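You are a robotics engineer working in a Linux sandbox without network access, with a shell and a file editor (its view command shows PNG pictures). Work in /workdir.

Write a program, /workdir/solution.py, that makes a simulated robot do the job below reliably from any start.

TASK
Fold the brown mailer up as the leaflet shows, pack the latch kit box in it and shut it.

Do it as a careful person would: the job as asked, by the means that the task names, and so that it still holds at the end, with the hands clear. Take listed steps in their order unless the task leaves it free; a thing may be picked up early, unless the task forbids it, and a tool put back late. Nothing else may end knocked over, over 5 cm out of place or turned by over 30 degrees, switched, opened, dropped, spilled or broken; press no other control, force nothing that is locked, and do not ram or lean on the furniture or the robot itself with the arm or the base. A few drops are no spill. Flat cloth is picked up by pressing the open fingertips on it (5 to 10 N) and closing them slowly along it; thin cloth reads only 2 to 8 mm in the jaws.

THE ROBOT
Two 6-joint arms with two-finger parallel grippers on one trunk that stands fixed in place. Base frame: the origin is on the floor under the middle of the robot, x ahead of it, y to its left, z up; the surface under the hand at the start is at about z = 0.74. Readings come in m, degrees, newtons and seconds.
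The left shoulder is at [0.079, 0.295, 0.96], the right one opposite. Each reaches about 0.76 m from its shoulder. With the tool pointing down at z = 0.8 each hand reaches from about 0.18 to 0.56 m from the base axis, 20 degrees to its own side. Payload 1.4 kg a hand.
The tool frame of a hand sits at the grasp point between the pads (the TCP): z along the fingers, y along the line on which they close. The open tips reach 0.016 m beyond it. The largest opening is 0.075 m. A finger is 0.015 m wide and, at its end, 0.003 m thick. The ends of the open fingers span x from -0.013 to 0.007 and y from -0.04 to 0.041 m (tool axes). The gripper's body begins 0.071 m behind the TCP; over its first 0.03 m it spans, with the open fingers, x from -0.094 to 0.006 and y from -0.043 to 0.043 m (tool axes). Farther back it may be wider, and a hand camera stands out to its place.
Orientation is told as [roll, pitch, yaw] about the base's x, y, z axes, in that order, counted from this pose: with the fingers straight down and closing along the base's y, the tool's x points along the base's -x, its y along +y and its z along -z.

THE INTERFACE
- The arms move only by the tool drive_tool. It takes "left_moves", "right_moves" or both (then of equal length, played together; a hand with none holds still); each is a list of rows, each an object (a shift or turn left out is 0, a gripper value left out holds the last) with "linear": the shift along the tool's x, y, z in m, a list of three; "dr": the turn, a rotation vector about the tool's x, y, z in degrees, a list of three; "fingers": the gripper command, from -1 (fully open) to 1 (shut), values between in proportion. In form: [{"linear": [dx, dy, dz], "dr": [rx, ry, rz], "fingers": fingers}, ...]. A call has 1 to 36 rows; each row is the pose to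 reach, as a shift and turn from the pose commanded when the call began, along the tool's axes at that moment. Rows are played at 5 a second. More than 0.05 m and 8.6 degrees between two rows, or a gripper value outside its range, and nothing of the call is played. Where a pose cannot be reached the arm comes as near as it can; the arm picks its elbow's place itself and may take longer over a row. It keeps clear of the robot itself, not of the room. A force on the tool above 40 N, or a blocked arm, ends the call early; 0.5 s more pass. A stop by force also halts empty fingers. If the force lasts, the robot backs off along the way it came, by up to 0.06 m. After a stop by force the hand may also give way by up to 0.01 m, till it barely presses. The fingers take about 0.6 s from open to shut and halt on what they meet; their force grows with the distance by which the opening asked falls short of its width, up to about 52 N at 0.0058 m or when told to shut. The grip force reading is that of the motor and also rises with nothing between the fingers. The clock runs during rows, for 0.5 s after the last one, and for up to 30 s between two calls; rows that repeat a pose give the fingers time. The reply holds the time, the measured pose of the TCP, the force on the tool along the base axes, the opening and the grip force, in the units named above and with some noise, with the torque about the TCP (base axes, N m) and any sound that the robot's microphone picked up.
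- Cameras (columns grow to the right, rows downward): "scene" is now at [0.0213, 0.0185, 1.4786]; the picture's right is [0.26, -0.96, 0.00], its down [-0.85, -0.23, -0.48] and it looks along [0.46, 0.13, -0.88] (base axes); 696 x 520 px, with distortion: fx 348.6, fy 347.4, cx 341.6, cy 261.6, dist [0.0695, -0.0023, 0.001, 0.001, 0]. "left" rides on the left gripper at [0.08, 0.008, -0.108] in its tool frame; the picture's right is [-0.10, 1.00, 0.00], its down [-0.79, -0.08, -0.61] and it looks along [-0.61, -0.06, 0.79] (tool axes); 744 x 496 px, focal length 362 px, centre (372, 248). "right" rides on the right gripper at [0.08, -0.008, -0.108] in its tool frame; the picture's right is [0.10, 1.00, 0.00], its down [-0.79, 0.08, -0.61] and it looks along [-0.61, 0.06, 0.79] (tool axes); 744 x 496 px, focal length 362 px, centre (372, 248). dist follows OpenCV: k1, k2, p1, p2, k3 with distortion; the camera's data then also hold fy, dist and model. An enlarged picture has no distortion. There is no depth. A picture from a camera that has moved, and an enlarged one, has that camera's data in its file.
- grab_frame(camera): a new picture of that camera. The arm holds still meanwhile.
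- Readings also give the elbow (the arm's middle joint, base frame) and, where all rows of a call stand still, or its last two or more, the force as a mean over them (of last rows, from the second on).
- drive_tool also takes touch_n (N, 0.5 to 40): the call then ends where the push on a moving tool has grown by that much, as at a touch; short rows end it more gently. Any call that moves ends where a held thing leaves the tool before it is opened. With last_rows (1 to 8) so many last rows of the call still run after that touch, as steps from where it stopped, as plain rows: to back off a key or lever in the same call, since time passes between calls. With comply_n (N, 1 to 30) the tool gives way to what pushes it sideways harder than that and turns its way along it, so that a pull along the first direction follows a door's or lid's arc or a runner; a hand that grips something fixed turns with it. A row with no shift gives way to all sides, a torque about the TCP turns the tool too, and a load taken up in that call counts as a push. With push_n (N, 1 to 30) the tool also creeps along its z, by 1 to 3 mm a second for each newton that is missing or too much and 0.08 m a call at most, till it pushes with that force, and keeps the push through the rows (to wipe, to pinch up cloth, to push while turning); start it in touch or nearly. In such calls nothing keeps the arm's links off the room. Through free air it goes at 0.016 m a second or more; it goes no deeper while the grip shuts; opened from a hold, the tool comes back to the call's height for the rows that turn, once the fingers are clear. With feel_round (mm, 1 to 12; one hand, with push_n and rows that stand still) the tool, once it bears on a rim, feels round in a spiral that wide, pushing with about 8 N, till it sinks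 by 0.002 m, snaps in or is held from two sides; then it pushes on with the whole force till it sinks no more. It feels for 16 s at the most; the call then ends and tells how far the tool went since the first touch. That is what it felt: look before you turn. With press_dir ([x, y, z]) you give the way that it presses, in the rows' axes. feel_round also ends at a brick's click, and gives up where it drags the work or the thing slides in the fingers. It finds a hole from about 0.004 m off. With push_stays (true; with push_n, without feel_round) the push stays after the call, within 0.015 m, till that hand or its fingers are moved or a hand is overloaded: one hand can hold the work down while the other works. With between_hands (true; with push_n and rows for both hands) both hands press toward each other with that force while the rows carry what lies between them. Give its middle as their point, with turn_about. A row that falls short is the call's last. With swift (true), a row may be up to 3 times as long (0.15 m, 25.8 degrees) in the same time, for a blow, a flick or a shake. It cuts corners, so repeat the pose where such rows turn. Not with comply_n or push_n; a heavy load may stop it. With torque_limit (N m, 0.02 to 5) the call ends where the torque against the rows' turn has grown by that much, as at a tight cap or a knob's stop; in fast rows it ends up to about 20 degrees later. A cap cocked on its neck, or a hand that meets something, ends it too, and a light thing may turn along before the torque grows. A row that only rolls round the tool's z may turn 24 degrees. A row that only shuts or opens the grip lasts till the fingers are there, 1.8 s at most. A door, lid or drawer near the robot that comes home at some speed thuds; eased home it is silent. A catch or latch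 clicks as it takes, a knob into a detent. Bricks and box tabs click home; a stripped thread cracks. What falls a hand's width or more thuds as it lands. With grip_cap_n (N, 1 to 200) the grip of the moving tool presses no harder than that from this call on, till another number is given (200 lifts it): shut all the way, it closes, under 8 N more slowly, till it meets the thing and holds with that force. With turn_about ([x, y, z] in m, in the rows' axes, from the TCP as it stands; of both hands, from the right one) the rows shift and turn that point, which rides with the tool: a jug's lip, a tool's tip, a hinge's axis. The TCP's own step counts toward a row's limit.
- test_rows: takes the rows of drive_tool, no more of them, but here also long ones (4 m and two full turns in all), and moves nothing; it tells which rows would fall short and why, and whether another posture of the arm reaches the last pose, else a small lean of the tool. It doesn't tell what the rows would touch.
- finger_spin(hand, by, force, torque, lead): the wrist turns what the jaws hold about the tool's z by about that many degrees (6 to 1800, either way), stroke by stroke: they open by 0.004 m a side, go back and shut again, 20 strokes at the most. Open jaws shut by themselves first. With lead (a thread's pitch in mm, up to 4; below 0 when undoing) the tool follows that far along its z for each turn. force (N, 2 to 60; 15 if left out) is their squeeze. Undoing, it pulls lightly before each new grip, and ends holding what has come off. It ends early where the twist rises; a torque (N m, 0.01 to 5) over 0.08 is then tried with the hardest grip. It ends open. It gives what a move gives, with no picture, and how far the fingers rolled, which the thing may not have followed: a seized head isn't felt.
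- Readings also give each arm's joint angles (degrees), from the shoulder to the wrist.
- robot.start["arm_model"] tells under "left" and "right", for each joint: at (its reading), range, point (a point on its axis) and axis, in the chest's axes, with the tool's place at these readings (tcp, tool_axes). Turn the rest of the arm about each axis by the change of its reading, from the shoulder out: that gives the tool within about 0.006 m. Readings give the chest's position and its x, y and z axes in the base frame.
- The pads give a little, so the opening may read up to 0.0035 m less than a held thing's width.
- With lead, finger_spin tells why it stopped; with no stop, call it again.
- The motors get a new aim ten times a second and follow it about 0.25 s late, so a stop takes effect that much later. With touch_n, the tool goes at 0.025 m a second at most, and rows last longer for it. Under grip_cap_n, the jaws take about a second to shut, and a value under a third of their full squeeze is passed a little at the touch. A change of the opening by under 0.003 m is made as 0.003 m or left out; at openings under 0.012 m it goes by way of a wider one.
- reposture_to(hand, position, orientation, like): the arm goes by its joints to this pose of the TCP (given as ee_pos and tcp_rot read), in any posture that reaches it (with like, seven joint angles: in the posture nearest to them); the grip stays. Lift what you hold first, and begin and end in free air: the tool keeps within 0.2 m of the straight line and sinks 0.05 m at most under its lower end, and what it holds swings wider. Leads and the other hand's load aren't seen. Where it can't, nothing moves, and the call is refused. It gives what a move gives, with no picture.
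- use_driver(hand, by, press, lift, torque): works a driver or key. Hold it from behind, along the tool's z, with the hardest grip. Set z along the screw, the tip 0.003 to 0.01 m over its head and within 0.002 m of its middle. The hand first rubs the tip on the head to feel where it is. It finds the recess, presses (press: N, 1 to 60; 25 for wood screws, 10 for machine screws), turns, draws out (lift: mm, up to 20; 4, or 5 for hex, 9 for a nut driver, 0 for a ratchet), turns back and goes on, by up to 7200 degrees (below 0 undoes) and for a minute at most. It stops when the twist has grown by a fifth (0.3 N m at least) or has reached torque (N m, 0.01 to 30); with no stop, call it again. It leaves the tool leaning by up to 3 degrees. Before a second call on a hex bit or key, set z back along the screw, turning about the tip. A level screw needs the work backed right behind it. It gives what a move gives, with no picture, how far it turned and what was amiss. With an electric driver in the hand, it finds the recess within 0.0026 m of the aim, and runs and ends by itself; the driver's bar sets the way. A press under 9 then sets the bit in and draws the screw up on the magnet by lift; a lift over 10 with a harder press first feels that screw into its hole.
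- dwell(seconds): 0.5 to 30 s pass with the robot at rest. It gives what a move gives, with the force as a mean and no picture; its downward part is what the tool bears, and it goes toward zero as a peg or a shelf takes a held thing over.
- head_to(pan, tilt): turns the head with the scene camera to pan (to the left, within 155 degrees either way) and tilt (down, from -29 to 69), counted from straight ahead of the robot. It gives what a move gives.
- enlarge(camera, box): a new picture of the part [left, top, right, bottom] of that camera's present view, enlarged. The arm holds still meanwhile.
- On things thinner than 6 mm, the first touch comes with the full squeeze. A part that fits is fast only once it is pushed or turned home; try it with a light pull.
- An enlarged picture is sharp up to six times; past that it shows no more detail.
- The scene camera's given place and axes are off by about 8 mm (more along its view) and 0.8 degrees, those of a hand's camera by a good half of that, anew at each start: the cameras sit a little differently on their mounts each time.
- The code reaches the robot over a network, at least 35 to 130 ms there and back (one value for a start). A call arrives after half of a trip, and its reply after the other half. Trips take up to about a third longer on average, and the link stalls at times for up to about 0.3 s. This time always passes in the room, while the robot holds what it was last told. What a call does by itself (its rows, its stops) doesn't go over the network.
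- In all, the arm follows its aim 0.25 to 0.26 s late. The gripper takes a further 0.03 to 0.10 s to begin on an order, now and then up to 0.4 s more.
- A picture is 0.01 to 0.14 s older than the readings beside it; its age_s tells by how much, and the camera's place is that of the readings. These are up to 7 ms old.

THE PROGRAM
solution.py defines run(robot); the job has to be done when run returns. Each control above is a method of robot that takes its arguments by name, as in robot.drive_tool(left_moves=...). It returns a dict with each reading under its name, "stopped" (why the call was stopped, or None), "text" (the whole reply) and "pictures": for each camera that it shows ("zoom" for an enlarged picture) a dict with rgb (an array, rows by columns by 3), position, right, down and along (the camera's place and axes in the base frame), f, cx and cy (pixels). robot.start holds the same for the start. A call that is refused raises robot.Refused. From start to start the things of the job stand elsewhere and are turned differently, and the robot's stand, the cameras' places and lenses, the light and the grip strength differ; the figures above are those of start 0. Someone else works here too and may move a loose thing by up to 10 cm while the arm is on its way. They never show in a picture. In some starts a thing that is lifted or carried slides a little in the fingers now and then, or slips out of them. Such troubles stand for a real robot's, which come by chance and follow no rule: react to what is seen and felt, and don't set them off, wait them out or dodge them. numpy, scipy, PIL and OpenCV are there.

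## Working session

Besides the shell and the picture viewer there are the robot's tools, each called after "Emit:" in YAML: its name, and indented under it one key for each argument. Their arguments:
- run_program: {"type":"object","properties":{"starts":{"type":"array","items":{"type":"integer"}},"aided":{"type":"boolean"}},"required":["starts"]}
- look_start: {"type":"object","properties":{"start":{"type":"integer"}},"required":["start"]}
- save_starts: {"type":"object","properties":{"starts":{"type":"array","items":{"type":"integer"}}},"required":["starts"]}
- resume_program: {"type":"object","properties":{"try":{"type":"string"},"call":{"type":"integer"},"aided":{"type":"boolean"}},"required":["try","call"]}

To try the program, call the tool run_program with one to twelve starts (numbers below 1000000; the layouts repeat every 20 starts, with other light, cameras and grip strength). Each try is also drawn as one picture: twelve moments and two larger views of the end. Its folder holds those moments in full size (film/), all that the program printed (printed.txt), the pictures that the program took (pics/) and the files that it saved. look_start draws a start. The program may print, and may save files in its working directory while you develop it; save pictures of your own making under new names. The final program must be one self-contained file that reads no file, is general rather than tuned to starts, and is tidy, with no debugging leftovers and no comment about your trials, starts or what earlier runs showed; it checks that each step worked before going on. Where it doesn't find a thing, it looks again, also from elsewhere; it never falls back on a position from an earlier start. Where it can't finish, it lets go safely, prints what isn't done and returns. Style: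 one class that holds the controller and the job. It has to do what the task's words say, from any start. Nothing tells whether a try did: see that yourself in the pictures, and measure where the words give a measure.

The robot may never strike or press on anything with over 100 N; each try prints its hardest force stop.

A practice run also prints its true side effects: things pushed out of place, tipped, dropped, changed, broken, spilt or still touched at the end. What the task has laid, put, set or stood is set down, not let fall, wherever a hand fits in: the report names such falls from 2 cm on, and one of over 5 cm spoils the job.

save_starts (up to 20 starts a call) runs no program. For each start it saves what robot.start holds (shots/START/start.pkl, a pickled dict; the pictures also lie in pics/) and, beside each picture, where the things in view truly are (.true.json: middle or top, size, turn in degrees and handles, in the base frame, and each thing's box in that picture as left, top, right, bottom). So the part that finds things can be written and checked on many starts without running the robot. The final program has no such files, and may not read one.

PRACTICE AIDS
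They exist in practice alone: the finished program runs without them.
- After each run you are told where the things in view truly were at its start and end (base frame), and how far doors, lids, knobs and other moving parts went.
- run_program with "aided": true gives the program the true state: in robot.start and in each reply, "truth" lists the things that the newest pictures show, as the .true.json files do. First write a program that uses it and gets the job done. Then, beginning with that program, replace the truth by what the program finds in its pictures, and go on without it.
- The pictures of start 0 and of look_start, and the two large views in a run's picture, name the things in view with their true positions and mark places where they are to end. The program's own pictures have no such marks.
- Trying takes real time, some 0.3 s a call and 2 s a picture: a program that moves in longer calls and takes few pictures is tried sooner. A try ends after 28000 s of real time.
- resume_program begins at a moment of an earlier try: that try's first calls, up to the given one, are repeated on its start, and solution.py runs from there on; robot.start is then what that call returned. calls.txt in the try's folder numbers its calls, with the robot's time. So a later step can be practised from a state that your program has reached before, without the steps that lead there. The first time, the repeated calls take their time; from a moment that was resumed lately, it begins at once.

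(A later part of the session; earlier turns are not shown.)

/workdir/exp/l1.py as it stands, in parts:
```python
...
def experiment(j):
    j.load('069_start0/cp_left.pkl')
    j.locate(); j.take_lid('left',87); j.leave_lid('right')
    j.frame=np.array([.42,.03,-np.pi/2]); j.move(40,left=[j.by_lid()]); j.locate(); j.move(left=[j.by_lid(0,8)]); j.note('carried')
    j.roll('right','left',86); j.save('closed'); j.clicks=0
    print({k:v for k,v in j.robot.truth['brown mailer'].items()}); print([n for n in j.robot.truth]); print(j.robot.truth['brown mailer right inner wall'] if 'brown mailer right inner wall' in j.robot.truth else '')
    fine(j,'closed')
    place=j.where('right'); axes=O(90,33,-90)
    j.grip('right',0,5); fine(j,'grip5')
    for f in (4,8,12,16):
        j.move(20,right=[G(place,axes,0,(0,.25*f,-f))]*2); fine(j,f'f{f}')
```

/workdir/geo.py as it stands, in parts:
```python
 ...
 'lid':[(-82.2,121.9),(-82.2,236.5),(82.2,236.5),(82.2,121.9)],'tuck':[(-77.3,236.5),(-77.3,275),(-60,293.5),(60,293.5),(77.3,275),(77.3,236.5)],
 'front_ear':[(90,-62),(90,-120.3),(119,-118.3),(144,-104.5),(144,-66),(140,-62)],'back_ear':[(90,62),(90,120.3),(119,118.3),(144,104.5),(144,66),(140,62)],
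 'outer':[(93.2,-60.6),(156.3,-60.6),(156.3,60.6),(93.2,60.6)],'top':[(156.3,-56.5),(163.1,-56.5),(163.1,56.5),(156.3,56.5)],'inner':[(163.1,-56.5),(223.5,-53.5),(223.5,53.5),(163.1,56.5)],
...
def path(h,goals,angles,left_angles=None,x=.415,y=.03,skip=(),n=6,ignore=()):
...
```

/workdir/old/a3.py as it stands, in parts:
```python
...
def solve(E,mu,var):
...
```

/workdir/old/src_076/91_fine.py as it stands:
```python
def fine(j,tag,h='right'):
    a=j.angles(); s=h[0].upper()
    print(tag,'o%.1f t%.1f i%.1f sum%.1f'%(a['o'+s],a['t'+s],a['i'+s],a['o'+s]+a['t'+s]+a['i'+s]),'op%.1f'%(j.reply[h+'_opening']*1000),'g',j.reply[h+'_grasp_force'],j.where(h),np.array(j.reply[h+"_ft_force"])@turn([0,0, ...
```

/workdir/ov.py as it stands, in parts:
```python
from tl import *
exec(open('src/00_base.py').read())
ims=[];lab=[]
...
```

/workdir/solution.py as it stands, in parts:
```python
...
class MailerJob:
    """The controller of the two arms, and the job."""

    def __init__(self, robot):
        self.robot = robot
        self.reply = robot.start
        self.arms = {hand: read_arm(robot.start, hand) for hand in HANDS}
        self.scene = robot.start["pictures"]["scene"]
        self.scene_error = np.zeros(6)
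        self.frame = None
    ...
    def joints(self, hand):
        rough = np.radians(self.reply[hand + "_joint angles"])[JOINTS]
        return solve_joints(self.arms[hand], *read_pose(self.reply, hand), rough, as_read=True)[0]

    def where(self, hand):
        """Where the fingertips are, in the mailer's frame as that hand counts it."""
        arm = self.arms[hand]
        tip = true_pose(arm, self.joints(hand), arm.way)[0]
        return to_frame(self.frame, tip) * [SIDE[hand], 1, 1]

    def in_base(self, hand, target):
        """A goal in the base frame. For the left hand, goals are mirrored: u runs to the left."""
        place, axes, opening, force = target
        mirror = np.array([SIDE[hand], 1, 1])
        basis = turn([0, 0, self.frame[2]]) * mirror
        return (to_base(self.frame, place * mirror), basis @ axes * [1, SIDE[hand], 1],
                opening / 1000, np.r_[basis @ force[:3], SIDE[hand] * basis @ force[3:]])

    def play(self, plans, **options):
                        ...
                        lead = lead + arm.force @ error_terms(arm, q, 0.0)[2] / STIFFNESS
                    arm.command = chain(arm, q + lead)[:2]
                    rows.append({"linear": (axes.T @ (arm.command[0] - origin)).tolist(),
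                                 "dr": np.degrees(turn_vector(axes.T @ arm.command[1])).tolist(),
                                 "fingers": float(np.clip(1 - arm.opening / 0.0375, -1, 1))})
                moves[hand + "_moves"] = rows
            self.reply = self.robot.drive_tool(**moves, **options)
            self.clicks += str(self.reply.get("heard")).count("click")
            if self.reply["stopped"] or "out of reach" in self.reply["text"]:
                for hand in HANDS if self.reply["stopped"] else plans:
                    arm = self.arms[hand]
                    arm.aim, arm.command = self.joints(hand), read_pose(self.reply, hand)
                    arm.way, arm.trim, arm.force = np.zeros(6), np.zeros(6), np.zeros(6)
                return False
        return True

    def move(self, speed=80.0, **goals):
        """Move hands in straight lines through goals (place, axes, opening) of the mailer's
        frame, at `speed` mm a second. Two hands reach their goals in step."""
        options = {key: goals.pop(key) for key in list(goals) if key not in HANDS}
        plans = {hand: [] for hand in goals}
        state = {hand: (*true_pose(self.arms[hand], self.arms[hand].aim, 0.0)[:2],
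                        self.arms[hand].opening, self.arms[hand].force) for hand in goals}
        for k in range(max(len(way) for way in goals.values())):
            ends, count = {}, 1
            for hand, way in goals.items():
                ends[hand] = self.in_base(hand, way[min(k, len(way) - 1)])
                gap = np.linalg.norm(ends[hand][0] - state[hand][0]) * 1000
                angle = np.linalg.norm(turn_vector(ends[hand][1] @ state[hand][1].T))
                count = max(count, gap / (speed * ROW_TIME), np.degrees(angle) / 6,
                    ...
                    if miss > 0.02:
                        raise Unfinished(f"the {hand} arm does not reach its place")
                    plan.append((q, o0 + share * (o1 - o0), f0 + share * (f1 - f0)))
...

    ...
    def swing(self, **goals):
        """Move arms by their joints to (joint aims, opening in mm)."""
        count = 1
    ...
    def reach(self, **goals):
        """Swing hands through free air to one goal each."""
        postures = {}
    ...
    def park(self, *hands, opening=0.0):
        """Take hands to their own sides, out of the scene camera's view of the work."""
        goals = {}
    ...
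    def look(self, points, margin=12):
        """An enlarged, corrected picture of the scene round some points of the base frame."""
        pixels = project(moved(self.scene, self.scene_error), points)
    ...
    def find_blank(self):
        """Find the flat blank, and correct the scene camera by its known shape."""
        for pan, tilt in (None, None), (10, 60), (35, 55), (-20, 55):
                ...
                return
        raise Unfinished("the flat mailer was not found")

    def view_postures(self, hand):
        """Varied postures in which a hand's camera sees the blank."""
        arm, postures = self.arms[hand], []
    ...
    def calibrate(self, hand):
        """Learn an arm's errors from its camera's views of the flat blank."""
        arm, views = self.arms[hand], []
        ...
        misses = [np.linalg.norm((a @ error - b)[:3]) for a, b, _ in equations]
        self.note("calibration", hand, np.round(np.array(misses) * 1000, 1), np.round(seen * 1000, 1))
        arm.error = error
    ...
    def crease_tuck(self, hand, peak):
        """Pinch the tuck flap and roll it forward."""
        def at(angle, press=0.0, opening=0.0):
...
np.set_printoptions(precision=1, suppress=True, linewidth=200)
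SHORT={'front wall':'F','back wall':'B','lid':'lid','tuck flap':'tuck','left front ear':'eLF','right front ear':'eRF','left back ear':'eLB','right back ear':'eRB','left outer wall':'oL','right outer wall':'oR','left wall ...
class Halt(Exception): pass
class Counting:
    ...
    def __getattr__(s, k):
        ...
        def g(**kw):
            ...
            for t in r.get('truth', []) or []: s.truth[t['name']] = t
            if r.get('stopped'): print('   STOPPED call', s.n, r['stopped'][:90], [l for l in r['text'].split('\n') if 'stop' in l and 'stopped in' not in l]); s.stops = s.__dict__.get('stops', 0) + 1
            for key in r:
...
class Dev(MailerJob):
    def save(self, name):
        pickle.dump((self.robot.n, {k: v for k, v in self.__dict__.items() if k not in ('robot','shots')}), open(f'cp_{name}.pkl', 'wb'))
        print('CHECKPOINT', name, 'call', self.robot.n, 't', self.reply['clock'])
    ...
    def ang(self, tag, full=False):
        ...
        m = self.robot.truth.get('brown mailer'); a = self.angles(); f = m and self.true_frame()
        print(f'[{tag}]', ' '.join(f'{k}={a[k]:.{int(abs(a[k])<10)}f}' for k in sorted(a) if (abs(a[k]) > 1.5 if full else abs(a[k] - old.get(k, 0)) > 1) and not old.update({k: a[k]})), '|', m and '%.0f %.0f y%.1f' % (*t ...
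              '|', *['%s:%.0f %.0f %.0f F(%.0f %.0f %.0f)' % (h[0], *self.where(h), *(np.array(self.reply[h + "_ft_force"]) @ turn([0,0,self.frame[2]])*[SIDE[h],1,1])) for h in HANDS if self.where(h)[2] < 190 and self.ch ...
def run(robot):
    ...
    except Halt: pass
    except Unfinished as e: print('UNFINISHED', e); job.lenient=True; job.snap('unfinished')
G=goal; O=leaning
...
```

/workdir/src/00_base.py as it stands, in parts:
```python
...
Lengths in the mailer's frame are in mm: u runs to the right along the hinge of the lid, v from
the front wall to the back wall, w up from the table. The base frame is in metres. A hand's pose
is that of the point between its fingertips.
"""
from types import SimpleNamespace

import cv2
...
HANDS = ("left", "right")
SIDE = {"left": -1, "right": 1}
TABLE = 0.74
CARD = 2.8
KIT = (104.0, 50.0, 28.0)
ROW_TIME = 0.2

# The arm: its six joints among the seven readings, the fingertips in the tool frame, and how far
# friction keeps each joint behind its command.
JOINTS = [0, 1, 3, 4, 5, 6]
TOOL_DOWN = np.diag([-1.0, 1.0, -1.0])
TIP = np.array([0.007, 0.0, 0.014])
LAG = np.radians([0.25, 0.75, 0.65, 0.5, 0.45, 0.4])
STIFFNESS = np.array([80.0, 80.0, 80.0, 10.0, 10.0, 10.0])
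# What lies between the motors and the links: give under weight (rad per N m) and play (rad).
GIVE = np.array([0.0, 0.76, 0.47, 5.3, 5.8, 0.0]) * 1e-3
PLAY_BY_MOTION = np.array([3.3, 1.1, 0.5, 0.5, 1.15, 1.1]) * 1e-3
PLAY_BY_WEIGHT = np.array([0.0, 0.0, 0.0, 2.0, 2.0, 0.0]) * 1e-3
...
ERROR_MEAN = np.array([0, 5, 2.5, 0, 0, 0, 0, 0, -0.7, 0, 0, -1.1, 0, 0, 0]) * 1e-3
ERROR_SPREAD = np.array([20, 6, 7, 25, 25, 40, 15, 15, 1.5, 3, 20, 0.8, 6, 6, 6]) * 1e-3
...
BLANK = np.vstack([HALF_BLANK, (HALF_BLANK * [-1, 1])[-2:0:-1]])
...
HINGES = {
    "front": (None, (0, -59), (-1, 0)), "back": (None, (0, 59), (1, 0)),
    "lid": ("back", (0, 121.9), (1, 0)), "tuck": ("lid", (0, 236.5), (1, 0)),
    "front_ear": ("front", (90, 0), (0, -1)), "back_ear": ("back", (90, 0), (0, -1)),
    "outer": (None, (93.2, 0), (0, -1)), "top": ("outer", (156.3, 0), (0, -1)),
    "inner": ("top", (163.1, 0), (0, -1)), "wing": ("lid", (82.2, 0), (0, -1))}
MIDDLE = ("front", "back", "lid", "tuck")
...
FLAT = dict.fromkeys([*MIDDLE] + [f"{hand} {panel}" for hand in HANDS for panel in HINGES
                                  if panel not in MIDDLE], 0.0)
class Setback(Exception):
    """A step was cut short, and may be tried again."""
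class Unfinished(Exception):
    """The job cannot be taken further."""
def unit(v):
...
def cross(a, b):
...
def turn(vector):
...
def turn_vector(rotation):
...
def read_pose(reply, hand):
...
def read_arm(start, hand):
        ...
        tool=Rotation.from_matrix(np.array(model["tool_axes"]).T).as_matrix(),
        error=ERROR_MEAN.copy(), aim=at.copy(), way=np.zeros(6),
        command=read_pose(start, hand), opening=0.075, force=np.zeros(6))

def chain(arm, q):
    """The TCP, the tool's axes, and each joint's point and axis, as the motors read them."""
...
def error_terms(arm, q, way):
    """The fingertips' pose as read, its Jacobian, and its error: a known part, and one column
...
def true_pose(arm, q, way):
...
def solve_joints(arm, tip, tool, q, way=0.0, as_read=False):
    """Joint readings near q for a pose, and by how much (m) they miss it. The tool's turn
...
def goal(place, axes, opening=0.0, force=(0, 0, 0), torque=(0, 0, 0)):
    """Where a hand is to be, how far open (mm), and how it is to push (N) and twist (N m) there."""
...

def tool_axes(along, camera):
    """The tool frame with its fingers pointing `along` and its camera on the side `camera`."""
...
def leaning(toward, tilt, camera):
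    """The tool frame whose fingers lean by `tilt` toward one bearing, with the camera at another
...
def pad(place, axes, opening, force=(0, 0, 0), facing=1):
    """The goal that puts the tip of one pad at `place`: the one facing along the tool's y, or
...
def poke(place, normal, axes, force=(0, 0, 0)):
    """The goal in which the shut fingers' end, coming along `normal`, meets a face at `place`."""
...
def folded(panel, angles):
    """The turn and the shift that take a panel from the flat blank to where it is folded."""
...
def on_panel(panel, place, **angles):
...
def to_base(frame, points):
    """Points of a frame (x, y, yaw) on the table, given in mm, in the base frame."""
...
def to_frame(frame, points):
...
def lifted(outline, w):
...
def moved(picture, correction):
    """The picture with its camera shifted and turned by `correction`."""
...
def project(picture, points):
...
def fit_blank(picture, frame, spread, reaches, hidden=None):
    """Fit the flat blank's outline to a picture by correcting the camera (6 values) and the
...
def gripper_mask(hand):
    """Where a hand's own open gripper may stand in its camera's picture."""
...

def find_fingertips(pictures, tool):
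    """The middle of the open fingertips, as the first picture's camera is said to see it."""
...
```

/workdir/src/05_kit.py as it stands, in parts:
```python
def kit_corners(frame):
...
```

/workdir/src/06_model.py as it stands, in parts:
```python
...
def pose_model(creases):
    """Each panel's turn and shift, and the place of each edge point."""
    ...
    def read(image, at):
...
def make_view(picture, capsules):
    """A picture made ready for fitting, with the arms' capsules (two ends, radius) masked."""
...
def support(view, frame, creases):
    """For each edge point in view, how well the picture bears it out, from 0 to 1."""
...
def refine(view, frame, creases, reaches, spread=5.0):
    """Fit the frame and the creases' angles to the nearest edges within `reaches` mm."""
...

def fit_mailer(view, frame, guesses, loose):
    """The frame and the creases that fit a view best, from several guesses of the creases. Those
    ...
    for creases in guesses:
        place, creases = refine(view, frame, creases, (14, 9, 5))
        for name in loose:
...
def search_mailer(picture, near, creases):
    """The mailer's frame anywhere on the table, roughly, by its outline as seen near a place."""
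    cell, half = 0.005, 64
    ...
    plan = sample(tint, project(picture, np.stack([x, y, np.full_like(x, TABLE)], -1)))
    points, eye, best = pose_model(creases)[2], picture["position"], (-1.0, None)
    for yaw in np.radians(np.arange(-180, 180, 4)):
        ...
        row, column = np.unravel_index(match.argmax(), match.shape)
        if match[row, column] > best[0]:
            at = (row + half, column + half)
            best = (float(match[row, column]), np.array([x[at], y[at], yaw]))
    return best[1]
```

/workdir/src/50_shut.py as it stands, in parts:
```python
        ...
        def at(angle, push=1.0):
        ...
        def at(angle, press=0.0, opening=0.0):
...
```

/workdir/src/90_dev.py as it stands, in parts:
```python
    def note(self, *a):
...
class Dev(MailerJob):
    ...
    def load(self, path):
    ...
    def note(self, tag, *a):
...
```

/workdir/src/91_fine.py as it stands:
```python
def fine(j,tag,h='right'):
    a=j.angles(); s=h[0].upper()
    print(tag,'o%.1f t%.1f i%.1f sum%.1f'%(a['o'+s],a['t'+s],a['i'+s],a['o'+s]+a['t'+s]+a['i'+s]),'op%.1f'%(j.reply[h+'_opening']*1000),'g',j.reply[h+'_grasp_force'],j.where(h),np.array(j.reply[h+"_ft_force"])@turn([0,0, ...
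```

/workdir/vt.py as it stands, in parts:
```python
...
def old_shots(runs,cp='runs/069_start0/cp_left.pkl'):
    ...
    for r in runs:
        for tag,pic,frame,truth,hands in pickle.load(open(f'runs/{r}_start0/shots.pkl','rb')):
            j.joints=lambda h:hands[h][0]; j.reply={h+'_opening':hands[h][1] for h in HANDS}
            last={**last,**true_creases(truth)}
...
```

```bash
cd /workdir; cp -r src old/src_pre_flow; python3 - <<'E'
import re
s=open('src/00_base.py').read()
s=s.replace('''from types import SimpleNamespace
''','''from contextlib import suppress
from types import SimpleNamespace
''')
s=s.replace('''SIDE = {"left": -1, "right": 1}
''','''SIDE = {"left": -1, "right": 1}
OTHER = {"left": "right", "right": "left"}
''')
s=s.replace('''ROW_TIME = 0.2
''','''ROW_TIME = 0.2
CREASE_TIME = 15
TRIES = 5

# Frames (x, y, yaw) at which the arms work best: for the flat blank, for the mailer once its lid
# stands up, and for the kit box while it waits.
BLANK_PLACE = np.array([0.36, 0.03, -np.pi / 2])
BOX_PLACE = np.array([0.415, 0.03, -np.pi / 2])
KIT_PLACE = np.array([0.55, -0.23, -2.1])
BENCH = np.array([(x, y, TABLE) for x in (0.15, 0.8) for y in (-0.5, 0.55)])
HEAD_POSES = ((0, 60), (25, 55), (-25, 55), (0, 45))
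''')
s=s.replace('''        error=ERROR_MEAN.copy(), aim=at.copy(), way=np.zeros(6),
        command=read_pose(start, hand), opening=0.075, force=np.zeros(6))''','''        error=ERROR_MEAN.copy(), aim=at.copy(), way=np.zeros(6), sent=at.copy(),
        command=read_pose(start, hand), opening=0.075, force=np.zeros(6))''')
s=s.replace('''def tool_axes(along''','''def shifted(target, shift=(0, 0, 0), back=0.0):
    """A goal moved by `shift` and drawn `back` along its fingers, with no push."""
    place, axes, opening, _ = target
    return goal(place + shift - back * axes[:, 2], axes, opening)


def tool_axes(along''')
open('src/00_base.py','w').write(s)

s=open('src/06_model.py').read()
s=s.replace('refine(view, frame, creases, (14, 9, 5))','refine(view, frame, creases, reaches)').replace('def fit_mailer(view, frame, guesses, loose):','def fit_mailer(view, frame, guesses, loose, reaches=(14, 9, 5)):')
s=s.replace('''    """The mailer's frame anywhere on the table, roughly, by its outline as seen near a place."""''','''    """Rough frames that the mailer may have, the likeliest first, by its outline as seen near a
    place."""''')
s=s.replace('''    points, eye, best = pose_model(creases)[2], picture["position"], (-1.0, None)''','''    points, eye, matches = pose_model(creases)[2], picture["position"], []''')
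s=s[:s.index('        if match[row, column] > best[0]:')]+'''        at = (row + half, column + half)
        matches.append((match[row, column], np.array([x[at], y[at], yaw])))
    marks = np.array([mark for mark, _ in matches])
    peaks = np.flatnonzero(marks >= np.max([np.roll(marks, k) for k in range(-4, 5)], 0))
    return [matches[k][1] for k in sorted(peaks, key=lambda k: -marks[k])[:3]]


'''
open('src/06_model.py','w').write(s)
E
cat > src/20_control.py <<'E'
class MailerJob:
    """The controller of the two arms, and the job."""

    def __init__(self, robot):
        self.robot = robot
        self.reply = robot.start
        self.arms = {hand: read_arm(robot.start, hand) for hand in HANDS}
        self.scene = robot.start["pictures"]["scene"]
        self.scene_error = np.zeros(6)
        self.frame = BLANK_PLACE.copy()
        self.creases = dict(FLAT)
        self.holder = None
        self.high = False
        self.clicks = 0

    # ---- Moving ----

    def joints(self, hand):
        rough = np.radians(self.reply[hand + "_joint angles"])[JOINTS]
        return solve_joints(self.arms[hand], *read_pose(self.reply, hand), rough, as_read=True)[0]

    def gap(self, hand):
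        return self.reply[hand + "_opening"] * 1000

    def where(self, hand):
        """Where the fingertips are, in the mailer's frame as that hand counts it."""
        arm = self.arms[hand]
        tip = true_pose(arm, self.joints(hand), arm.way)[0]
        return to_frame(self.frame, tip) * [SIDE[hand], 1, 1]

    def aimed(self, hand):
        """The goal that a hand was last given, without its push."""
        arm, mirror = self.arms[hand], np.array([SIDE[hand], 1, 1])
        tip, tool, _ = true_pose(arm, arm.aim, 0.0)
        axes = (turn([0, 0, self.frame[2]]) * mirror).T @ tool * [1, SIDE[hand], 1]
        return goal(to_frame(self.frame, tip) * mirror, axes, arm.opening * 1000)

    def in_base(self, hand, target):
        """A goal in the base frame. For the left hand, goals are mirrored: u runs to the left."""
        place, axes, opening, force = target
        mirror = np.array([SIDE[hand], 1, 1])
        basis = turn([0, 0, self.frame[2]]) * mirror
        return (to_base(self.frame, place * mirror), basis @ axes * [1, SIDE[hand], 1],
                opening / 1000, np.r_[basis @ force[:3], SIDE[hand] * basis @ force[3:]])

    def commands(self, plans):
        """Rows of (joint command, opening) for plans of (joint aim, opening, force). Each joint
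        is led by its lag and by what the force bends it. Long steps are split."""
        rows = {hand: [] for hand in plans}
        for k in range(max(len(plan) for plan in plans.values())):
            starts, parts = {}, 1
            for hand, plan in plans.items():
                arm = self.arms[hand]
                starts[hand] = arm.sent
                q, arm.opening, arm.force = plan[min(k, len(plan) - 1)]
                arm.way = np.clip(arm.way + (q - arm.aim) / 0.002, -1, 1)
                lead = LAG * arm.way + arm.force @ error_terms(arm, q, 0.0)[2] / STIFFNESS
                arm.aim, arm.sent = q, np.clip(q + lead, *(arm.limits + [0.005, -0.005]).T)
                (p0, r0), (p1, r1) = chain(arm, starts[hand])[:2], chain(arm, arm.sent)[:2]
                parts = max(parts, np.linalg.norm(p1 - p0) / 0.047,
                            np.degrees(np.linalg.norm(turn_vector(r1 @ r0.T))) / 8.2)
            for hand, start in starts.items():
                steps = np.linspace(start, self.arms[hand].sent, int(np.ceil(parts)) + 1)[1:]
                rows[hand] += [(q, self.arms[hand].opening) for q in steps]
        return rows

    def play(self, plans, **options):
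        commands = self.commands(plans)
        count = max(len(rows) for rows in commands.values())
        for part in np.array_split(np.arange(count), int(np.ceil(count / 36))):
            moves = {hand + "_moves": [] for hand in plans}
            for hand, rows in commands.items():
                arm = self.arms[hand]
                origin, axes = arm.command
                for q, opening in (rows[k] for k in part):
                    arm.command = chain(arm, q)[:2]
                    moves[hand + "_moves"].append({
                        "linear": (axes.T @ (arm.command[0] - origin)).tolist(),
                        "dr": np.degrees(turn_vector(axes.T @ arm.command[1])).tolist(),
                        "fingers": float(np.clip(1 - opening / 0.0375, -1, 1))})
            try:
                self.reply = self.robot.drive_tool(**moves, **options)
            except self.robot.Refused as refusal:
                self.give_up_move(str(refusal))
            self.clicks += str(self.reply.get("heard")).count("click")
            if self.reply["stopped"] or "out of reach" in self.reply["text"]:
                self.give_up_move(self.reply["stopped"] or "a pose was out of reach")

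    def give_up_move(self, reason):
        for hand, arm in self.arms.items():
            arm.aim = arm.sent = self.joints(hand)
            arm.command, arm.way, arm.force = read_pose(self.reply, hand), np.zeros(6), np.zeros(6)
        raise Setback(reason)

    def posture(self, hand, tip, tool, near):
        q, miss = solve_joints(self.arms[hand], tip, tool, near)
        if miss > 0.02:
            raise Setback(f"the {hand} arm does not reach its place")
        return q

    def move(self, speed=80.0, **goals):
        """Move hands in straight lines through goals of the mailer's frame, at `speed` mm a
        second. Two hands reach their goals in step."""
        plans = {hand: [] for hand in goals}
        state = {hand: (*true_pose(self.arms[hand], self.arms[hand].aim, 0.0)[:2],
                        self.arms[hand].opening, self.arms[hand].force) for hand in goals}
        for k in range(max(len(way) for way in goals.values())):
            ends, count = {}, 1
            for hand, way in goals.items():
                ends[hand] = self.in_base(hand, way[min(k, len(way) - 1)])
                length = np.linalg.norm(ends[hand][0] - state[hand][0]) * 1000
                angle = np.linalg.norm(turn_vector(ends[hand][1] @ state[hand][1].T))
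                count = max(count, length / (speed * ROW_TIME), np.degrees(angle) / 6,
                            abs(ends[hand][2] - state[hand][2]) / 0.02,
                            np.linalg.norm(ends[hand][3] - state[hand][3]) / 2)
            count = int(np.ceil(count - 0.01))
            for hand, plan in plans.items():
                (p0, r0, o0, f0), (p1, r1, o1, f1) = state[hand], ends[hand]
                spin = turn_vector(r1 @ r0.T)
                for share in np.arange(1, count + 1) / count:
                    q = self.posture(hand, p0 + share * (p1 - p0), turn(share * spin) @ r0,
                                     plan[-1][0] if plan else self.arms[hand].aim)
                    plan.append((q, o0 + share * (o1 - o0), f0 + share * (f1 - f0)))
            state = ends
        self.play(plans)

    def grip(self, hand, opening, cap=200):
        """Set a hand's jaws (mm), squeezing with `cap` N at most."""
        arm = self.arms[hand]
        self.play({hand: [(arm.aim, opening / 1000, arm.force)]}, grip_cap_n=cap)

    def swing(self, **goals):
        """Move arms by their joints to (joint aims, opening in mm)."""
        count = 1
        for hand, (q, _) in goals.items():
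            arm = self.arms[hand]
            poses = [chain(arm, step)[:2] for step in np.linspace(arm.aim, q, 11)]
            for (p0, r0), (p1, r1) in zip(poses, poses[1:]):
                count = max(count, 10 * np.linalg.norm(p1 - p0) / 0.036,
                            10 * np.degrees(np.linalg.norm(turn_vector(r1 @ r0.T))) / 6.5)
        self.play({hand: [(step, opening / 1000, np.zeros(6))
                          for step in np.linspace(self.arms[hand].aim, q, int(np.ceil(count)) + 1)[1:]]
                   for hand, (q, opening) in goals.items()})

    def reach(self, **goals):
        """Swing hands through free air to one goal each."""
        self.swing(**{hand: (self.posture(hand, *self.in_base(hand, target)[:2], self.arms[hand].at),
                             target[2]) for hand, target in goals.items()})

    def park(self, *hands):
        """Take hands to their own sides, out of the scene camera's view of the work."""
        self.swing(**{hand: (self.posture(hand, np.array([0.24, -0.44 * SIDE[hand], 0.95]), TOOL_DOWN,
                                          self.arms[hand].at), 0.0) for hand in hands})

    def wait(self, seconds):
        self.reply = self.robot.dwell(seconds=seconds)

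    def let_go(self):
        """Ease off, open the jaws, draw both hands back along their fingers, and park them."""
        with suppress(Setback):
            if self.has_kit():
                self.set_kit_aside()
        for hand in sorted(HANDS, key=lambda hand: hand == self.holder):
            with suppress(Setback):
                self.move(**{hand: [self.aimed(hand)]})
                if self.gap(hand) > 1:
                    self.grip(hand, min(self.gap(hand) + 12, 75))
            for shift, back in ((0, 0, 5), 50), ((20, 0, 20), 40), ((20, 0, 50), 0):
                with suppress(Setback):
                    if self.aimed(hand)[0][2] < 190:
                        self.move(**{hand: [shifted(self.aimed(hand), shift, back)]})
            with suppress(Setback):
                self.park(hand)
            self.settle(hand)
        self.holder = None

    def settle(self, hand):
        """Give an arm its command outright, which a stopped move leaves in doubt."""
        arm = self.arms[hand]
        tcp, tool = chain(arm, arm.sent)[:2]
        angles = Rotation.from_matrix(tool @ TOOL_DOWN).as_euler("xyz", degrees=True)
        with suppress(self.robot.Refused):
            self.reply = self.robot.reposture_to(
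                hand=hand, position=tcp.tolist(), orientation=angles.tolist(),
                like=self.reply[hand + "_joint angles"])
            arm.command = tcp, tool

    # ---- Looking ----

    def look(self, points, margin=12):
        """An enlarged, corrected picture of the scene round some points of the base frame."""
        pixels = project(moved(self.scene, self.scene_error), points)
        low, high = pixels.min(0) - margin, pixels.max(0) + margin
        size = np.array([4, 3]) * max(29, *((high - low) / [4, 3]))
        size = np.minimum(size, [692, 519])
        corner = np.clip((low + high - size) / 2, 0, [696, 520] - size)
        box = [int(v) for v in (*corner, *(corner + size))]
        picture = self.robot.enlarge(camera="scene", box=box)["pictures"]["zoom"]
        return moved(picture, self.scene_error)

    def turn_head(self, pan, tilt):
        if np.abs(np.subtract(self.reply["head pan, tilt"], (pan, tilt))).max() > 1:
            self.reply = self.robot.head_to(pan=pan, tilt=tilt)
            self.scene = self.robot.grab_frame(camera="scene")["pictures"]["scene"]

    def capsules(self):
        """Rough shapes round both arms: two ends and a radius each."""
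        shapes = []
        for hand, arm in self.arms.items():
            q = self.joints(hand)
            tip, tool, _ = true_pose(arm, q, 0.0)
            points, axes = chain(arm, q)[2:]
            in_tool = [((-52, 0, -105), (-52, 0, -190), 58), ((73, 0, -130), (-20, 0, -130), 17),
                       ((-51, -25, -100), (-51, 25, -100), 58), ((73, 0, -130), (73, 0, -130), 30)]
            for y in np.array([1, -1]) * (self.gap(hand) / 2 + 3):
                in_tool += [((-6, y, -3), (-16, y, -60), 12), ((-18, y, -35), (-45, y, -70), 28)]
            shapes += [(tip + tool @ a / 1000, tip + tool @ b / 1000, r / 1000) for a, b, r in in_tool]
            shapes += [(points[2], points[3], 0.06), (points[3], points[4], 0.05),
                       (points[4] - 0.07 * axes[4], points[4] + 0.07 * axes[4], 0.045)]
        return shapes

    def measure(self, frame, shape, loose, reaches):
        """Fit the mailer near a frame, as it was or with some creases bent to `shape`. Tells
        whether the picture bears the fit out."""
        guesses = [self.creases] + [{**self.creases, **shape}] * bool(shape)
        extent = np.vstack([to_base(frame, pose_model(creases)[2]) for creases in guesses])
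        view = make_view(self.look(extent), self.capsules())
        fit = fit_mailer(view, frame, guesses, loose, reaches)
        self.note("measure", view, fit)
        if support(view, *fit).mean() < 0.7:
            return False
        self.frame, self.creases = fit
        self.frame[2] = (self.frame[2] + 1.5 * np.pi) % (2 * np.pi) - 1.5 * np.pi
        return True

    def locate(self, shape=None):
        """Measure the mailer where it should be."""
        shape = shape or {}
        if not self.measure(self.frame, shape, [*MIDDLE, *shape], (14, 9, 5)):
            raise Setback("the mailer is not as expected")

    def search(self, shape):
        """Look for the mailer all over the bench, with any crease at any angle."""
        for pose in HEAD_POSES:
            self.turn_head(*pose)
            frames = [self.frame, *search_mailer(self.look(BENCH), self.frame, self.creases)]
            if any(self.measure(frame, shape, [*FLAT], (24, 14, 9, 5)) for frame in frames):
                self.turn_head(*HEAD_POSES[0])
                return
        raise Unfinished("the mailer was lost from sight")

    def find_blank(self):
        """Find the flat blank, and correct the scene camera by its known shape."""
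        self.scene_error = np.zeros(6)
        for pose in HEAD_POSES:
            self.turn_head(*pose)
            for frame in search_mailer(self.look(BENCH), BLANK_PLACE, FLAT):
                fit = fit_blank(self.look(to_base(frame, lifted(BLANK, 0))), frame,
                                [0.008] * 3 + [0.012] * 3 + [0.05, 0.05, 0.2], (24, 16, 8, 4, 3))
                if fit and fit.share > 0.7 and fit.count > 200:
                    self.frame, self.scene_error, self.creases = fit.frame, fit.camera, dict(FLAT)
                    self.note("blank")
                    return
        raise Unfinished("the flat mailer was not found")

    def view_postures(self, hand):
        """Varied postures in which a hand's camera sees the blank."""
        arm, postures = self.arms[hand], []
        centre = to_base(self.frame, (25 * SIDE[hand], 35, 0))
        outward = unit((centre - arm.points[0]) * [1, 1, 0])
        for roll, lean, side in ((-75, 20, 0), (-40, 35, -25), (0, 10, 0), (0, 40, 0),
                                 (40, 30, 25), (75, 20, 0), (100, 35, -15)):
            for extra in range(0, 45, 5):
                along = (turn(outward * np.radians(side * SIDE[hand]))
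                         @ (outward * np.tan(np.radians(lean + extra)) - [0, 0, 1]))
                tool = tool_axes(along, -outward) @ turn([0, 0, np.radians(roll * SIDE[hand])])
                sight = tool @ unit([-0.38, 0, 0.92])
                tip = centre - 0.31 * sight - tool @ ([0.08, 0, -0.108] - TIP)
                q, miss = solve_joints(arm, tip, tool, arm.at)
                if miss < 0.001 and tip[2] > TABLE + 0.07 and tip[0] > 0.2:
                    postures.append(q)
                    break
        return postures

    def calibrate(self, hand):
        """Learn an arm's errors from its camera's views of the flat blank."""
        arm, views = self.arms[hand], []
        for q in self.view_postures(hand):
            self.swing(**{hand: (q, 75.0)})
            self.wait(0.5)
            picture = self.robot.grab_frame(camera=hand)["pictures"][hand]
            fit = fit_blank(picture, self.frame, [0.03] * 3 + [0.1] * 3 + [1e-6] * 3,
                            (40, 30, 20, 12, 6, 3, 3), gripper_mask(hand))
            views.append((picture, fit, self.joints(hand), arm.way.copy()))
        self.park(hand)
        self.note("views", views)
        good = [view for view in views if view[1] and view[1].share > 0.75]
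        if len(good) < 4:
            raise Setback(f"the {hand} camera did not make out the mailer")
        tcp, tool = chain(arm, views[0][2])[:2]
        seen = find_fingertips([view[0] for view in views], tool)
        if seen is None:
            raise Setback(f"the {hand} camera did not make out the fingertips")
        error, misses = fit_errors(arm, good, tool.T @ (seen - tcp))
        self.note("calibration", hand, misses * 1000, tool.T @ (seen - tcp) * 1000)
        if np.median(misses) > 0.002:
            raise Setback(f"the views of the {hand} camera do not agree")
        arm.error = error

E
cat >> src/00_base.py <<'E'

def fit_errors(arm, views, seen):
    """An arm's errors from views (picture, fit, joints, their last ways) of the blank, in which
    the fingertips are `seen` at a place of the tool frame. Also each view's miss (m)."""
    equations = []
    for picture, fit, q, way in views:
        tip, tool, _, known, columns = error_terms(arm, q, way)
        lever = tip + tool @ (seen - TIP) - picture["position"]
        found = picture["position"] + fit.camera[:3] + turn(fit.camera[3:]) @ lever
        carry = np.eye(6)
        carry[:3, 3:] = -cross(np.eye(3), lever)
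        doubt = (0.25 * carry @ np.linalg.inv(fit.information) @ carry.T
                 + np.diag([0.0004] * 3 + [0.0015] * 3) ** 2)
        equations.append((np.hstack([columns, np.vstack([np.zeros((3, 3)), tool])]),
                          np.r_[found - tip, fit.camera[3:]] - known, np.linalg.inv(doubt)))
    trust = np.ones(len(equations))
    for _ in range(5):
        normal, right = np.diag(ERROR_SPREAD ** -2.0), ERROR_MEAN / ERROR_SPREAD ** 2
        for share, (a, b, weight) in zip(trust, equations):
            normal, right = normal + share * a.T @ weight @ a, right + share * a.T @ weight @ b
        error = np.linalg.solve(normal, right)
        trust = [1 / (1 + (a @ error - b) @ weight @ (a @ error - b) / 20)
                 for a, b, weight in equations]
    return error, np.array([np.linalg.norm((a @ error - b)[:3]) for a, b, _ in equations])


E
python3 - <<'E'
import pickle,json,glob
S=pickle.load(open('/workdir/shots/3/start.pkl','rb')); print([k for k in S])
print(glob.glob('/workdir/shots/3/*')+glob.glob('/workdir/shots/3/*/*'))
d=pickle.load(open('/workdir/runs/071_start0/cp_box.pkl','rb'))[1]; print(list(d['reply']))
f=glob.glob('/workdir/shots/3/**/*scene.true.json',recursive=True)[0]; t=json.load(open(f)); 
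for x in (t if isinstance(t,list) else t['things']):
    if 'brown mailer ' not in x['name']: print(x)
E
```

```text
['stopped', 'text', 'clock', 'left_ee_pos', 'left_tcp_rot', 'left_ft_force', 'left_torque', 'left_opening', 'left_grasp_force', 'left_joint angles', 'left_elbow', 'right_ee_pos', 'right_tcp_rot', 'right_ft_force', 'right_torque', 'right_opening', 'right_grasp_force', 'right_joint angles', 'right_elbow', 'chest position', 'chest axes', 'head pan, tilt', 'pictures', 'arm_model']
['/workdir/shots/3/start.pkl', '/workdir/shots/3/pics', '/workdir/shots/3/pics/000_scene.png', '/workdir/shots/3/pics/000_left.json', '/workdir/shots/3/pics/000_left.png', '/workdir/shots/3/pics/000_scene.json', '/workdir/shots/3/pics/000_scene.true.json', '/workdir/shots/3/pics/000_right.true.json', '/workdir/shots/3/pics/000_right.png', '/workdir/shots/3/pics/000_left.true.json', '/workdir/shots/3/pics/000_right.json']
['stopped', 'text', 'clock', 'left_ee_pos', 'left_tcp_rot', 'left_ft_force', 'left_torque', 'left_opening', 'left_grasp_force', 'left_joint angles', 'left_elbow', 'right_ee_pos', 'right_tcp_rot', 'right_ft_force', 'right_torque', 'right_opening', 'right_grasp_force', 'right_joint angles', 'right_elbow', "left joints allow a turn about the tool's z of", "right joints allow a turn about the tool's z of", 'chest position', 'chest axes', 'head pan, tilt', 'truth', 'pictures']
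{'name': 'brown mailer', 'centre': [0.416, 0.082, 0.741], 'size': [0.186, 0.118, 0.003], 'yaw': -129.0, 'tilt': 0, 'foot_top_z': [0.74, 0.743], 'box': [241, 207, 313, 263]}
{'name': 'latch kit box', 'centre': [0.387, -0.187, 0.754], 'size': [0.104, 0.05, 0.028], 'yaw': 91.0, 'tilt': 0, 'foot_top_z': [0.74, 0.768], 'box': [347, 211, 384, 236]}
```

```bash
cd /workdir; cat > src/30_prepare.py <<'E'
    # ---- The kit box ----

    def find_kit(self):
        """The kit box's frame, from a wide picture and a close one."""
        for pose in HEAD_POSES:
            self.turn_head(*pose)
            kit = fit_kit(self.look(BENCH))
            if kit is not None:
                kit = fit_kit(self.look(kit_corners(kit), 25), kit[:2])
            if kit is not None:
                self.turn_head(*HEAD_POSES[0])
                self.note("kit", kit)
                return kit
        raise Unfinished("the kit box was not found")

    def over_kit(self, kit, height, opening=0.0, lean=(0, 0)):
        """The right hand's goal above a kit box, with the jaws across its short side and the
        camera toward the shoulder. It leans about the tool's x and y."""
        inward = self.arms["right"].points[0, :2] - kit[:2]
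        yaw = kit[2] + np.pi * (inward @ [np.cos(kit[2]), np.sin(kit[2])] < 0)
        axes = leaning(0, 0, np.degrees(yaw - self.frame[2])) @ turn([*lean, 0])
        place = to_frame(self.frame, to_base(kit, (0, 0, height + 25 * abs(lean[0]))))
        return goal(place + axes[:, 0] * 7, axes, opening)

    def has_kit(self):
        return self.arms["right"].opening == 0 and abs(self.gap("right") - KIT[1]) < 5

    def take_kit(self, kit):
        """Grip the kit box, leaning only as far as the arm's reach demands. Tells the lean."""
        arm = self.arms["right"]
        tip, tool = self.in_base("right", self.over_kit(kit, 8))[:2]
        reached = true_pose(arm, solve_joints(arm, tip, tool, arm.at)[0], 0.0)[1]
        lean = 1.1 * turn_vector(tool.T @ reached)[:2]
        self.reach(right=self.over_kit(kit, 100, 75, lean))
        now = fit_kit(self.look(kit_corners(kit), 60), kit[:2])
        self.note("hover", now, lean)
        if now is not None and (np.hypot(*(now - kit)[:2]) > 0.008 or abs(np.sin(now[2] - kit[2])) > 0.2):
            raise Setback("the kit box has been moved")
        self.move(right=[self.over_kit(kit, 40, 75, lean)])
        self.move(40, right=[self.over_kit(kit, 8, 75, lean)])
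        if self.where("right")[2] > self.aimed("right")[0][2] + 7:
            raise Setback("a finger came down on the kit box")
        self.grip("right", 0, 30)
        self.note("gripped")
        if not self.has_kit():
            raise Setback("the kit box was missed")
        return lean

    def carry_kit(self, *goals):
        self.move(right=goals)
        if not self.has_kit():
            raise Setback("the kit box slipped")

    def set_kit_aside(self, lean=(0, 0)):
        """Set the held kit box down at its waiting place. It is lifted no more than it has to be."""
        here = self.aimed("right")
        height = 22 if not self.creases["left inner"] > 45 else 92
        self.carry_kit(shifted(here, (0, 0, max(height - here[0][2], 10))),
                       *(self.over_kit(KIT_PLACE, w, 0, lean) for w in (height, 14)))
        self.move(20, right=[self.over_kit(KIT_PLACE, 8, 0, lean)])
        self.grip("right", 75)
        self.move(right=[self.over_kit(KIT_PLACE, 100, 75, lean)])

    def clear_kit(self):
        """Take the kit box out of the way of the folding."""
        kit = self.find_kit()
        if np.hypot(*(kit - KIT_PLACE)[:2]) > 0.015 or abs(np.sin(kit[2] - KIT_PLACE[2])) > 0.25:
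            self.set_kit_aside(self.take_kit(kit) * [0, 1])
            self.park("right")
            return False
        return True

    # ---- Placing the mailer ----

    def is_at(self, target, slack=1.0):
        return np.all(np.abs(self.frame - target) < slack * np.array([0.007, 0.015, 0.045]))

    def drag(self, target):
        """Slide the mailer toward a frame under two fingertips on its flat side flaps."""
        start, axes = self.frame, leaning(180, 25, 0)

        def spot(hand, share, w, press=0.0, pull=0.0):
            ends = [to_frame(start, to_base(start + k * (target - start), (135 * SIDE[hand], 20, w)))
                    * [SIDE[hand], 1, 1] for k in (share, share + 0.1)]
            return goal(ends[0], axes, 0, pull * unit(ends[1] - ends[0]) - [0, 0, press])

        self.move(150, **{hand: [spot(hand, 0, 12)] for hand in HANDS})
        self.move(30, **{hand: [spot(hand, 0, 3), spot(hand, 0, 3, 6)] for hand in HANDS})
        self.move(60, **{hand: [spot(hand, k, 3, 6, 2.5) for k in (0.1, 0.4, 0.8, 1.15)]
                         + [spot(hand, 1.15, 3), spot(hand, 1.15, 60)] for hand in HANDS})
        self.park(*HANDS)
        self.search({})

    def square_up(self, slack=1.0):
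        """Bring the mailer, while its side flaps lie flat, to where both arms reach all round it."""
        for _ in range(8):
            if self.is_at(BLANK_PLACE, slack):
                return
            self.reach(**{hand: goal((135, 20, 90), leaning(180, 25, 0)) for hand in HANDS})
            self.drag(BLANK_PLACE)
            self.note("dragged")
        raise Setback("the mailer did not slide to its place")

E
cat > src/40_fold.py <<'E'
    # ---- Holding ----

    def pin(self, hand, u, v, force, opening):
        """Pin the card to the table with two fingertips, so that it cannot turn either."""
        axes = leaning(180, 45, 0)
        self.move(150, **{hand: [goal((u + 30, v, 100), axes, opening), goal((u, v, 12), axes, opening)]})
        self.move(30, **{hand: [goal((u, v, 3.5), axes, opening),
                                goal((u, v, 3.5), axes, opening, (0, 0, -force))]})

    def unpin(self, hand):
        here = self.aimed(hand)
        self.move(40, **{hand: [here, shifted(here, (0, 0, 12))]})
        self.move(150, **{hand: [shifted(here, (30, 0, 97))]})

    def clamp_front(self, hand):
        """Grip the front wall, which then stands upright in the jaws."""
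        axes = leaning(180, 45, 0)
        self.reach(**{hand: goal((90, -64, 110), axes, 50)})
        self.locate()
        self.move(**{hand: [goal((45, -64, 75), axes, 50), goal((40, -64, 38), axes, 50)]})
        self.move(**{hand: [goal((40, -62, 38), axes, 25), by_front()]})
        self.move(**{hand: [by_front(), by_front(), by_front(press=8)]})
        if self.gap(hand) < 0.5:
            raise Setback("the front wall was missed")

    def unclamp_front(self, hand):
        axes = leaning(180, 45, 0)
        self.move(**{hand: [by_front()]})
        self.grip(hand, 30)
        self.move(**{hand: [goal((45, -60, 75), axes, 30), goal((80, -60, 110), axes, 30)]})

    def take_lid(self, hand):
        """Grip the upright lid, above its wing if that is folded."""
        high = self.creases[hand + " wing"] > 45
        back = min(self.creases["back"] + self.creases["lid"] / 2, 90)
        around = by_lid(high, back=back, opening=70)
        self.reach(**{hand: shifted(around, back=100)})
        self.move(**{hand: [around, by_lid(high, back=back, opening=10)]})
        self.grip(hand, 0, 4)
        self.move(50, **{hand: [by_lid(high, back=(back + 88.5) / 2), by_lid(high)]})
        self.grip(hand, 0)
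        self.note("lid")
        if self.gap(hand) < 0.5:
            raise Setback("the lid was missed")
        self.move(**{hand: [by_lid(high, press=8)]})
        self.leave_lid()
        self.holder, self.high = hand, high

    def leave_lid(self):
        if self.holder:
            hand, self.holder = self.holder, None
            self.move(50, **{hand: [by_lid(self.high)]})
            self.grip(hand, 70)
            self.move(150, **{hand: [shifted(by_lid(self.high, opening=70), back=100)]})

    def steady(self, hand):
        """Have a hand hold the mailer by its lid, at the place for the rest of the work."""
        if self.holder != hand:
            self.take_lid(hand)
            self.locate({"back": 88.5})
        aim = BOX_PLACE + [0.008, 0, 0] * np.sign(BOX_PLACE - self.frame)
        for _ in range(3):
            if self.is_at(BOX_PLACE, 1.3):
                break
            self.move(**{hand: [by_lid(self.high)]})
            self.frame = aim.copy()
            self.move(40, **{hand: [by_lid(self.high)]})
            self.locate()
            aim += 0.7 * (BOX_PLACE - self.frame)
        self.move(**{hand: [by_lid(self.high, press=8)]})
        self.note("steady")

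    # ---- Folding ----

    def sweep(self, hand, path, angles, limit=2.0):
        """Push a panel round its crease. `path` gives the hand's goal and the panel's axes at
        an angle; the push is adapted to how far the soft wrist stays behind."""
        extra = np.zeros(3)
        for first, last in zip(angles, angles[1:]):
            goals = []
            for angle in np.linspace(first, last, 3)[1:]:
                target, axes = path(angle)
                goals.append(goal(*target[:3], target[3][:3] + axes @ extra))
            self.move(50, **{hand: goals})
            behind = axes.T @ (target[0] - self.where(hand))
            extra = np.clip(extra + 0.1 * behind, np.negative(limit), limit)
            self.note("sweep", last, behind)

    def prise_front(self, hand):
        """Crease the flat front wall with one hand, so that it keeps a gap: one fingertip pins
        the card behind the crease, the other pad squeezes the wall's edge and is swung up."""
        span, hinge = 70.5, np.array([-1.0, 0, 0])
        pin = np.array([55, -121.8 + span, CARD])

        def at(angle, press, gap, rise=0.0, share=1.0):
            end = on_panel("front", (55, -121.8, 0), front=angle) - [0, max(gap, 0), 0]
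            axes, middle = tool_axes(cross(end - pin, hinge), -hinge), (pin + end) / 2
            twist = cross(pin - middle, np.array([0, 0, -press / 1000])) * share
            return goal(middle - axes[:, 2] + [0, 0, rise], axes, span + gap, (0, 0, -press),
                        twist + 0.1 * min(angle / 13, 1) * hinge)

        self.reach(**{hand: at(0, 0, 4.5, 80)})
        for _ in range(2):
            self.locate()
            self.move(150, **{hand: [at(0, 0, 4.5, 40), at(0, 0, 4.5, 8)]})
            self.move(20, **{hand: [at(0, 0, 4.5), at(0, 20, 4.5, share=0.3)]})
            self.grip(hand, span - 12, 12)
            self.note("bite")
            self.move(**{hand: [at(0, 22, -12, share=0.6)]})
            self.move(**{hand: [at(angle, 22, -12) for angle in range(6, 37, 6)]})
            self.note("prised")
            self.grip(hand, span + 4.5)
            self.move(60, **{hand: [at(36, 6, 4.5), at(36, 0, 4.5, share=0), at(36, 0, 4.5, 40, 0)]})

    def raise_front(self, hand, other):
        """Get a pad under the front wall's edge, and fold the wall well past upright."""
        axes = turn([np.radians(12), 0, 0]) @ leaning(180, 15, 0)

        def at(angle, push=1.0):
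            slope = np.radians(max(78, angle))
            face = folded("front", {"front": angle})[0]
            place = (on_panel("front", (65, -121.8, 0), front=angle)
                     + 12 * np.array([0, np.cos(slope), -np.sin(slope)]))
            force = push * face @ [0, np.interp(angle, (20, 70), (3.5, 0)),
                                   np.interp(angle, (132, 146), (3.5, 8))]
            return pad(place, axes, 40, force, facing=-1), face

        self.square_up(2)
        if self.creases["front"] < 20:
            self.prise_front(hand)
            self.locate()
        first = max(20, self.creases["front"] - 10)
        start = at(first, 0)[0]
        self.reach(**{hand: shifted(start, (0, -8, 50)), other: goal((70, 36, 100), leaning(180, 45, 0))})
        self.pin(other, 40, 34, 17, 36)
        self.move(**{hand: [shifted(start, (0, -8, 0))]})
        self.move(20, **{hand: [goal(*start[:3], (0, 3, 0))]})
        self.sweep(hand, at, [first] + [a for a in (30, 45, 60, 75, 90, 110, 130, 140, 147) if a > first])
        self.wait(CREASE_TIME)
        self.note("over")
        self.move(60, **{hand: [at(a, max(a - 85, 0) / 55)[0] for a in range(130, 69, -10)]})
        self.move(**{hand: [shifted(at(70)[0], (0, -5, 60))]})
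        self.unpin(other)

    def raise_back(self, hand, other):
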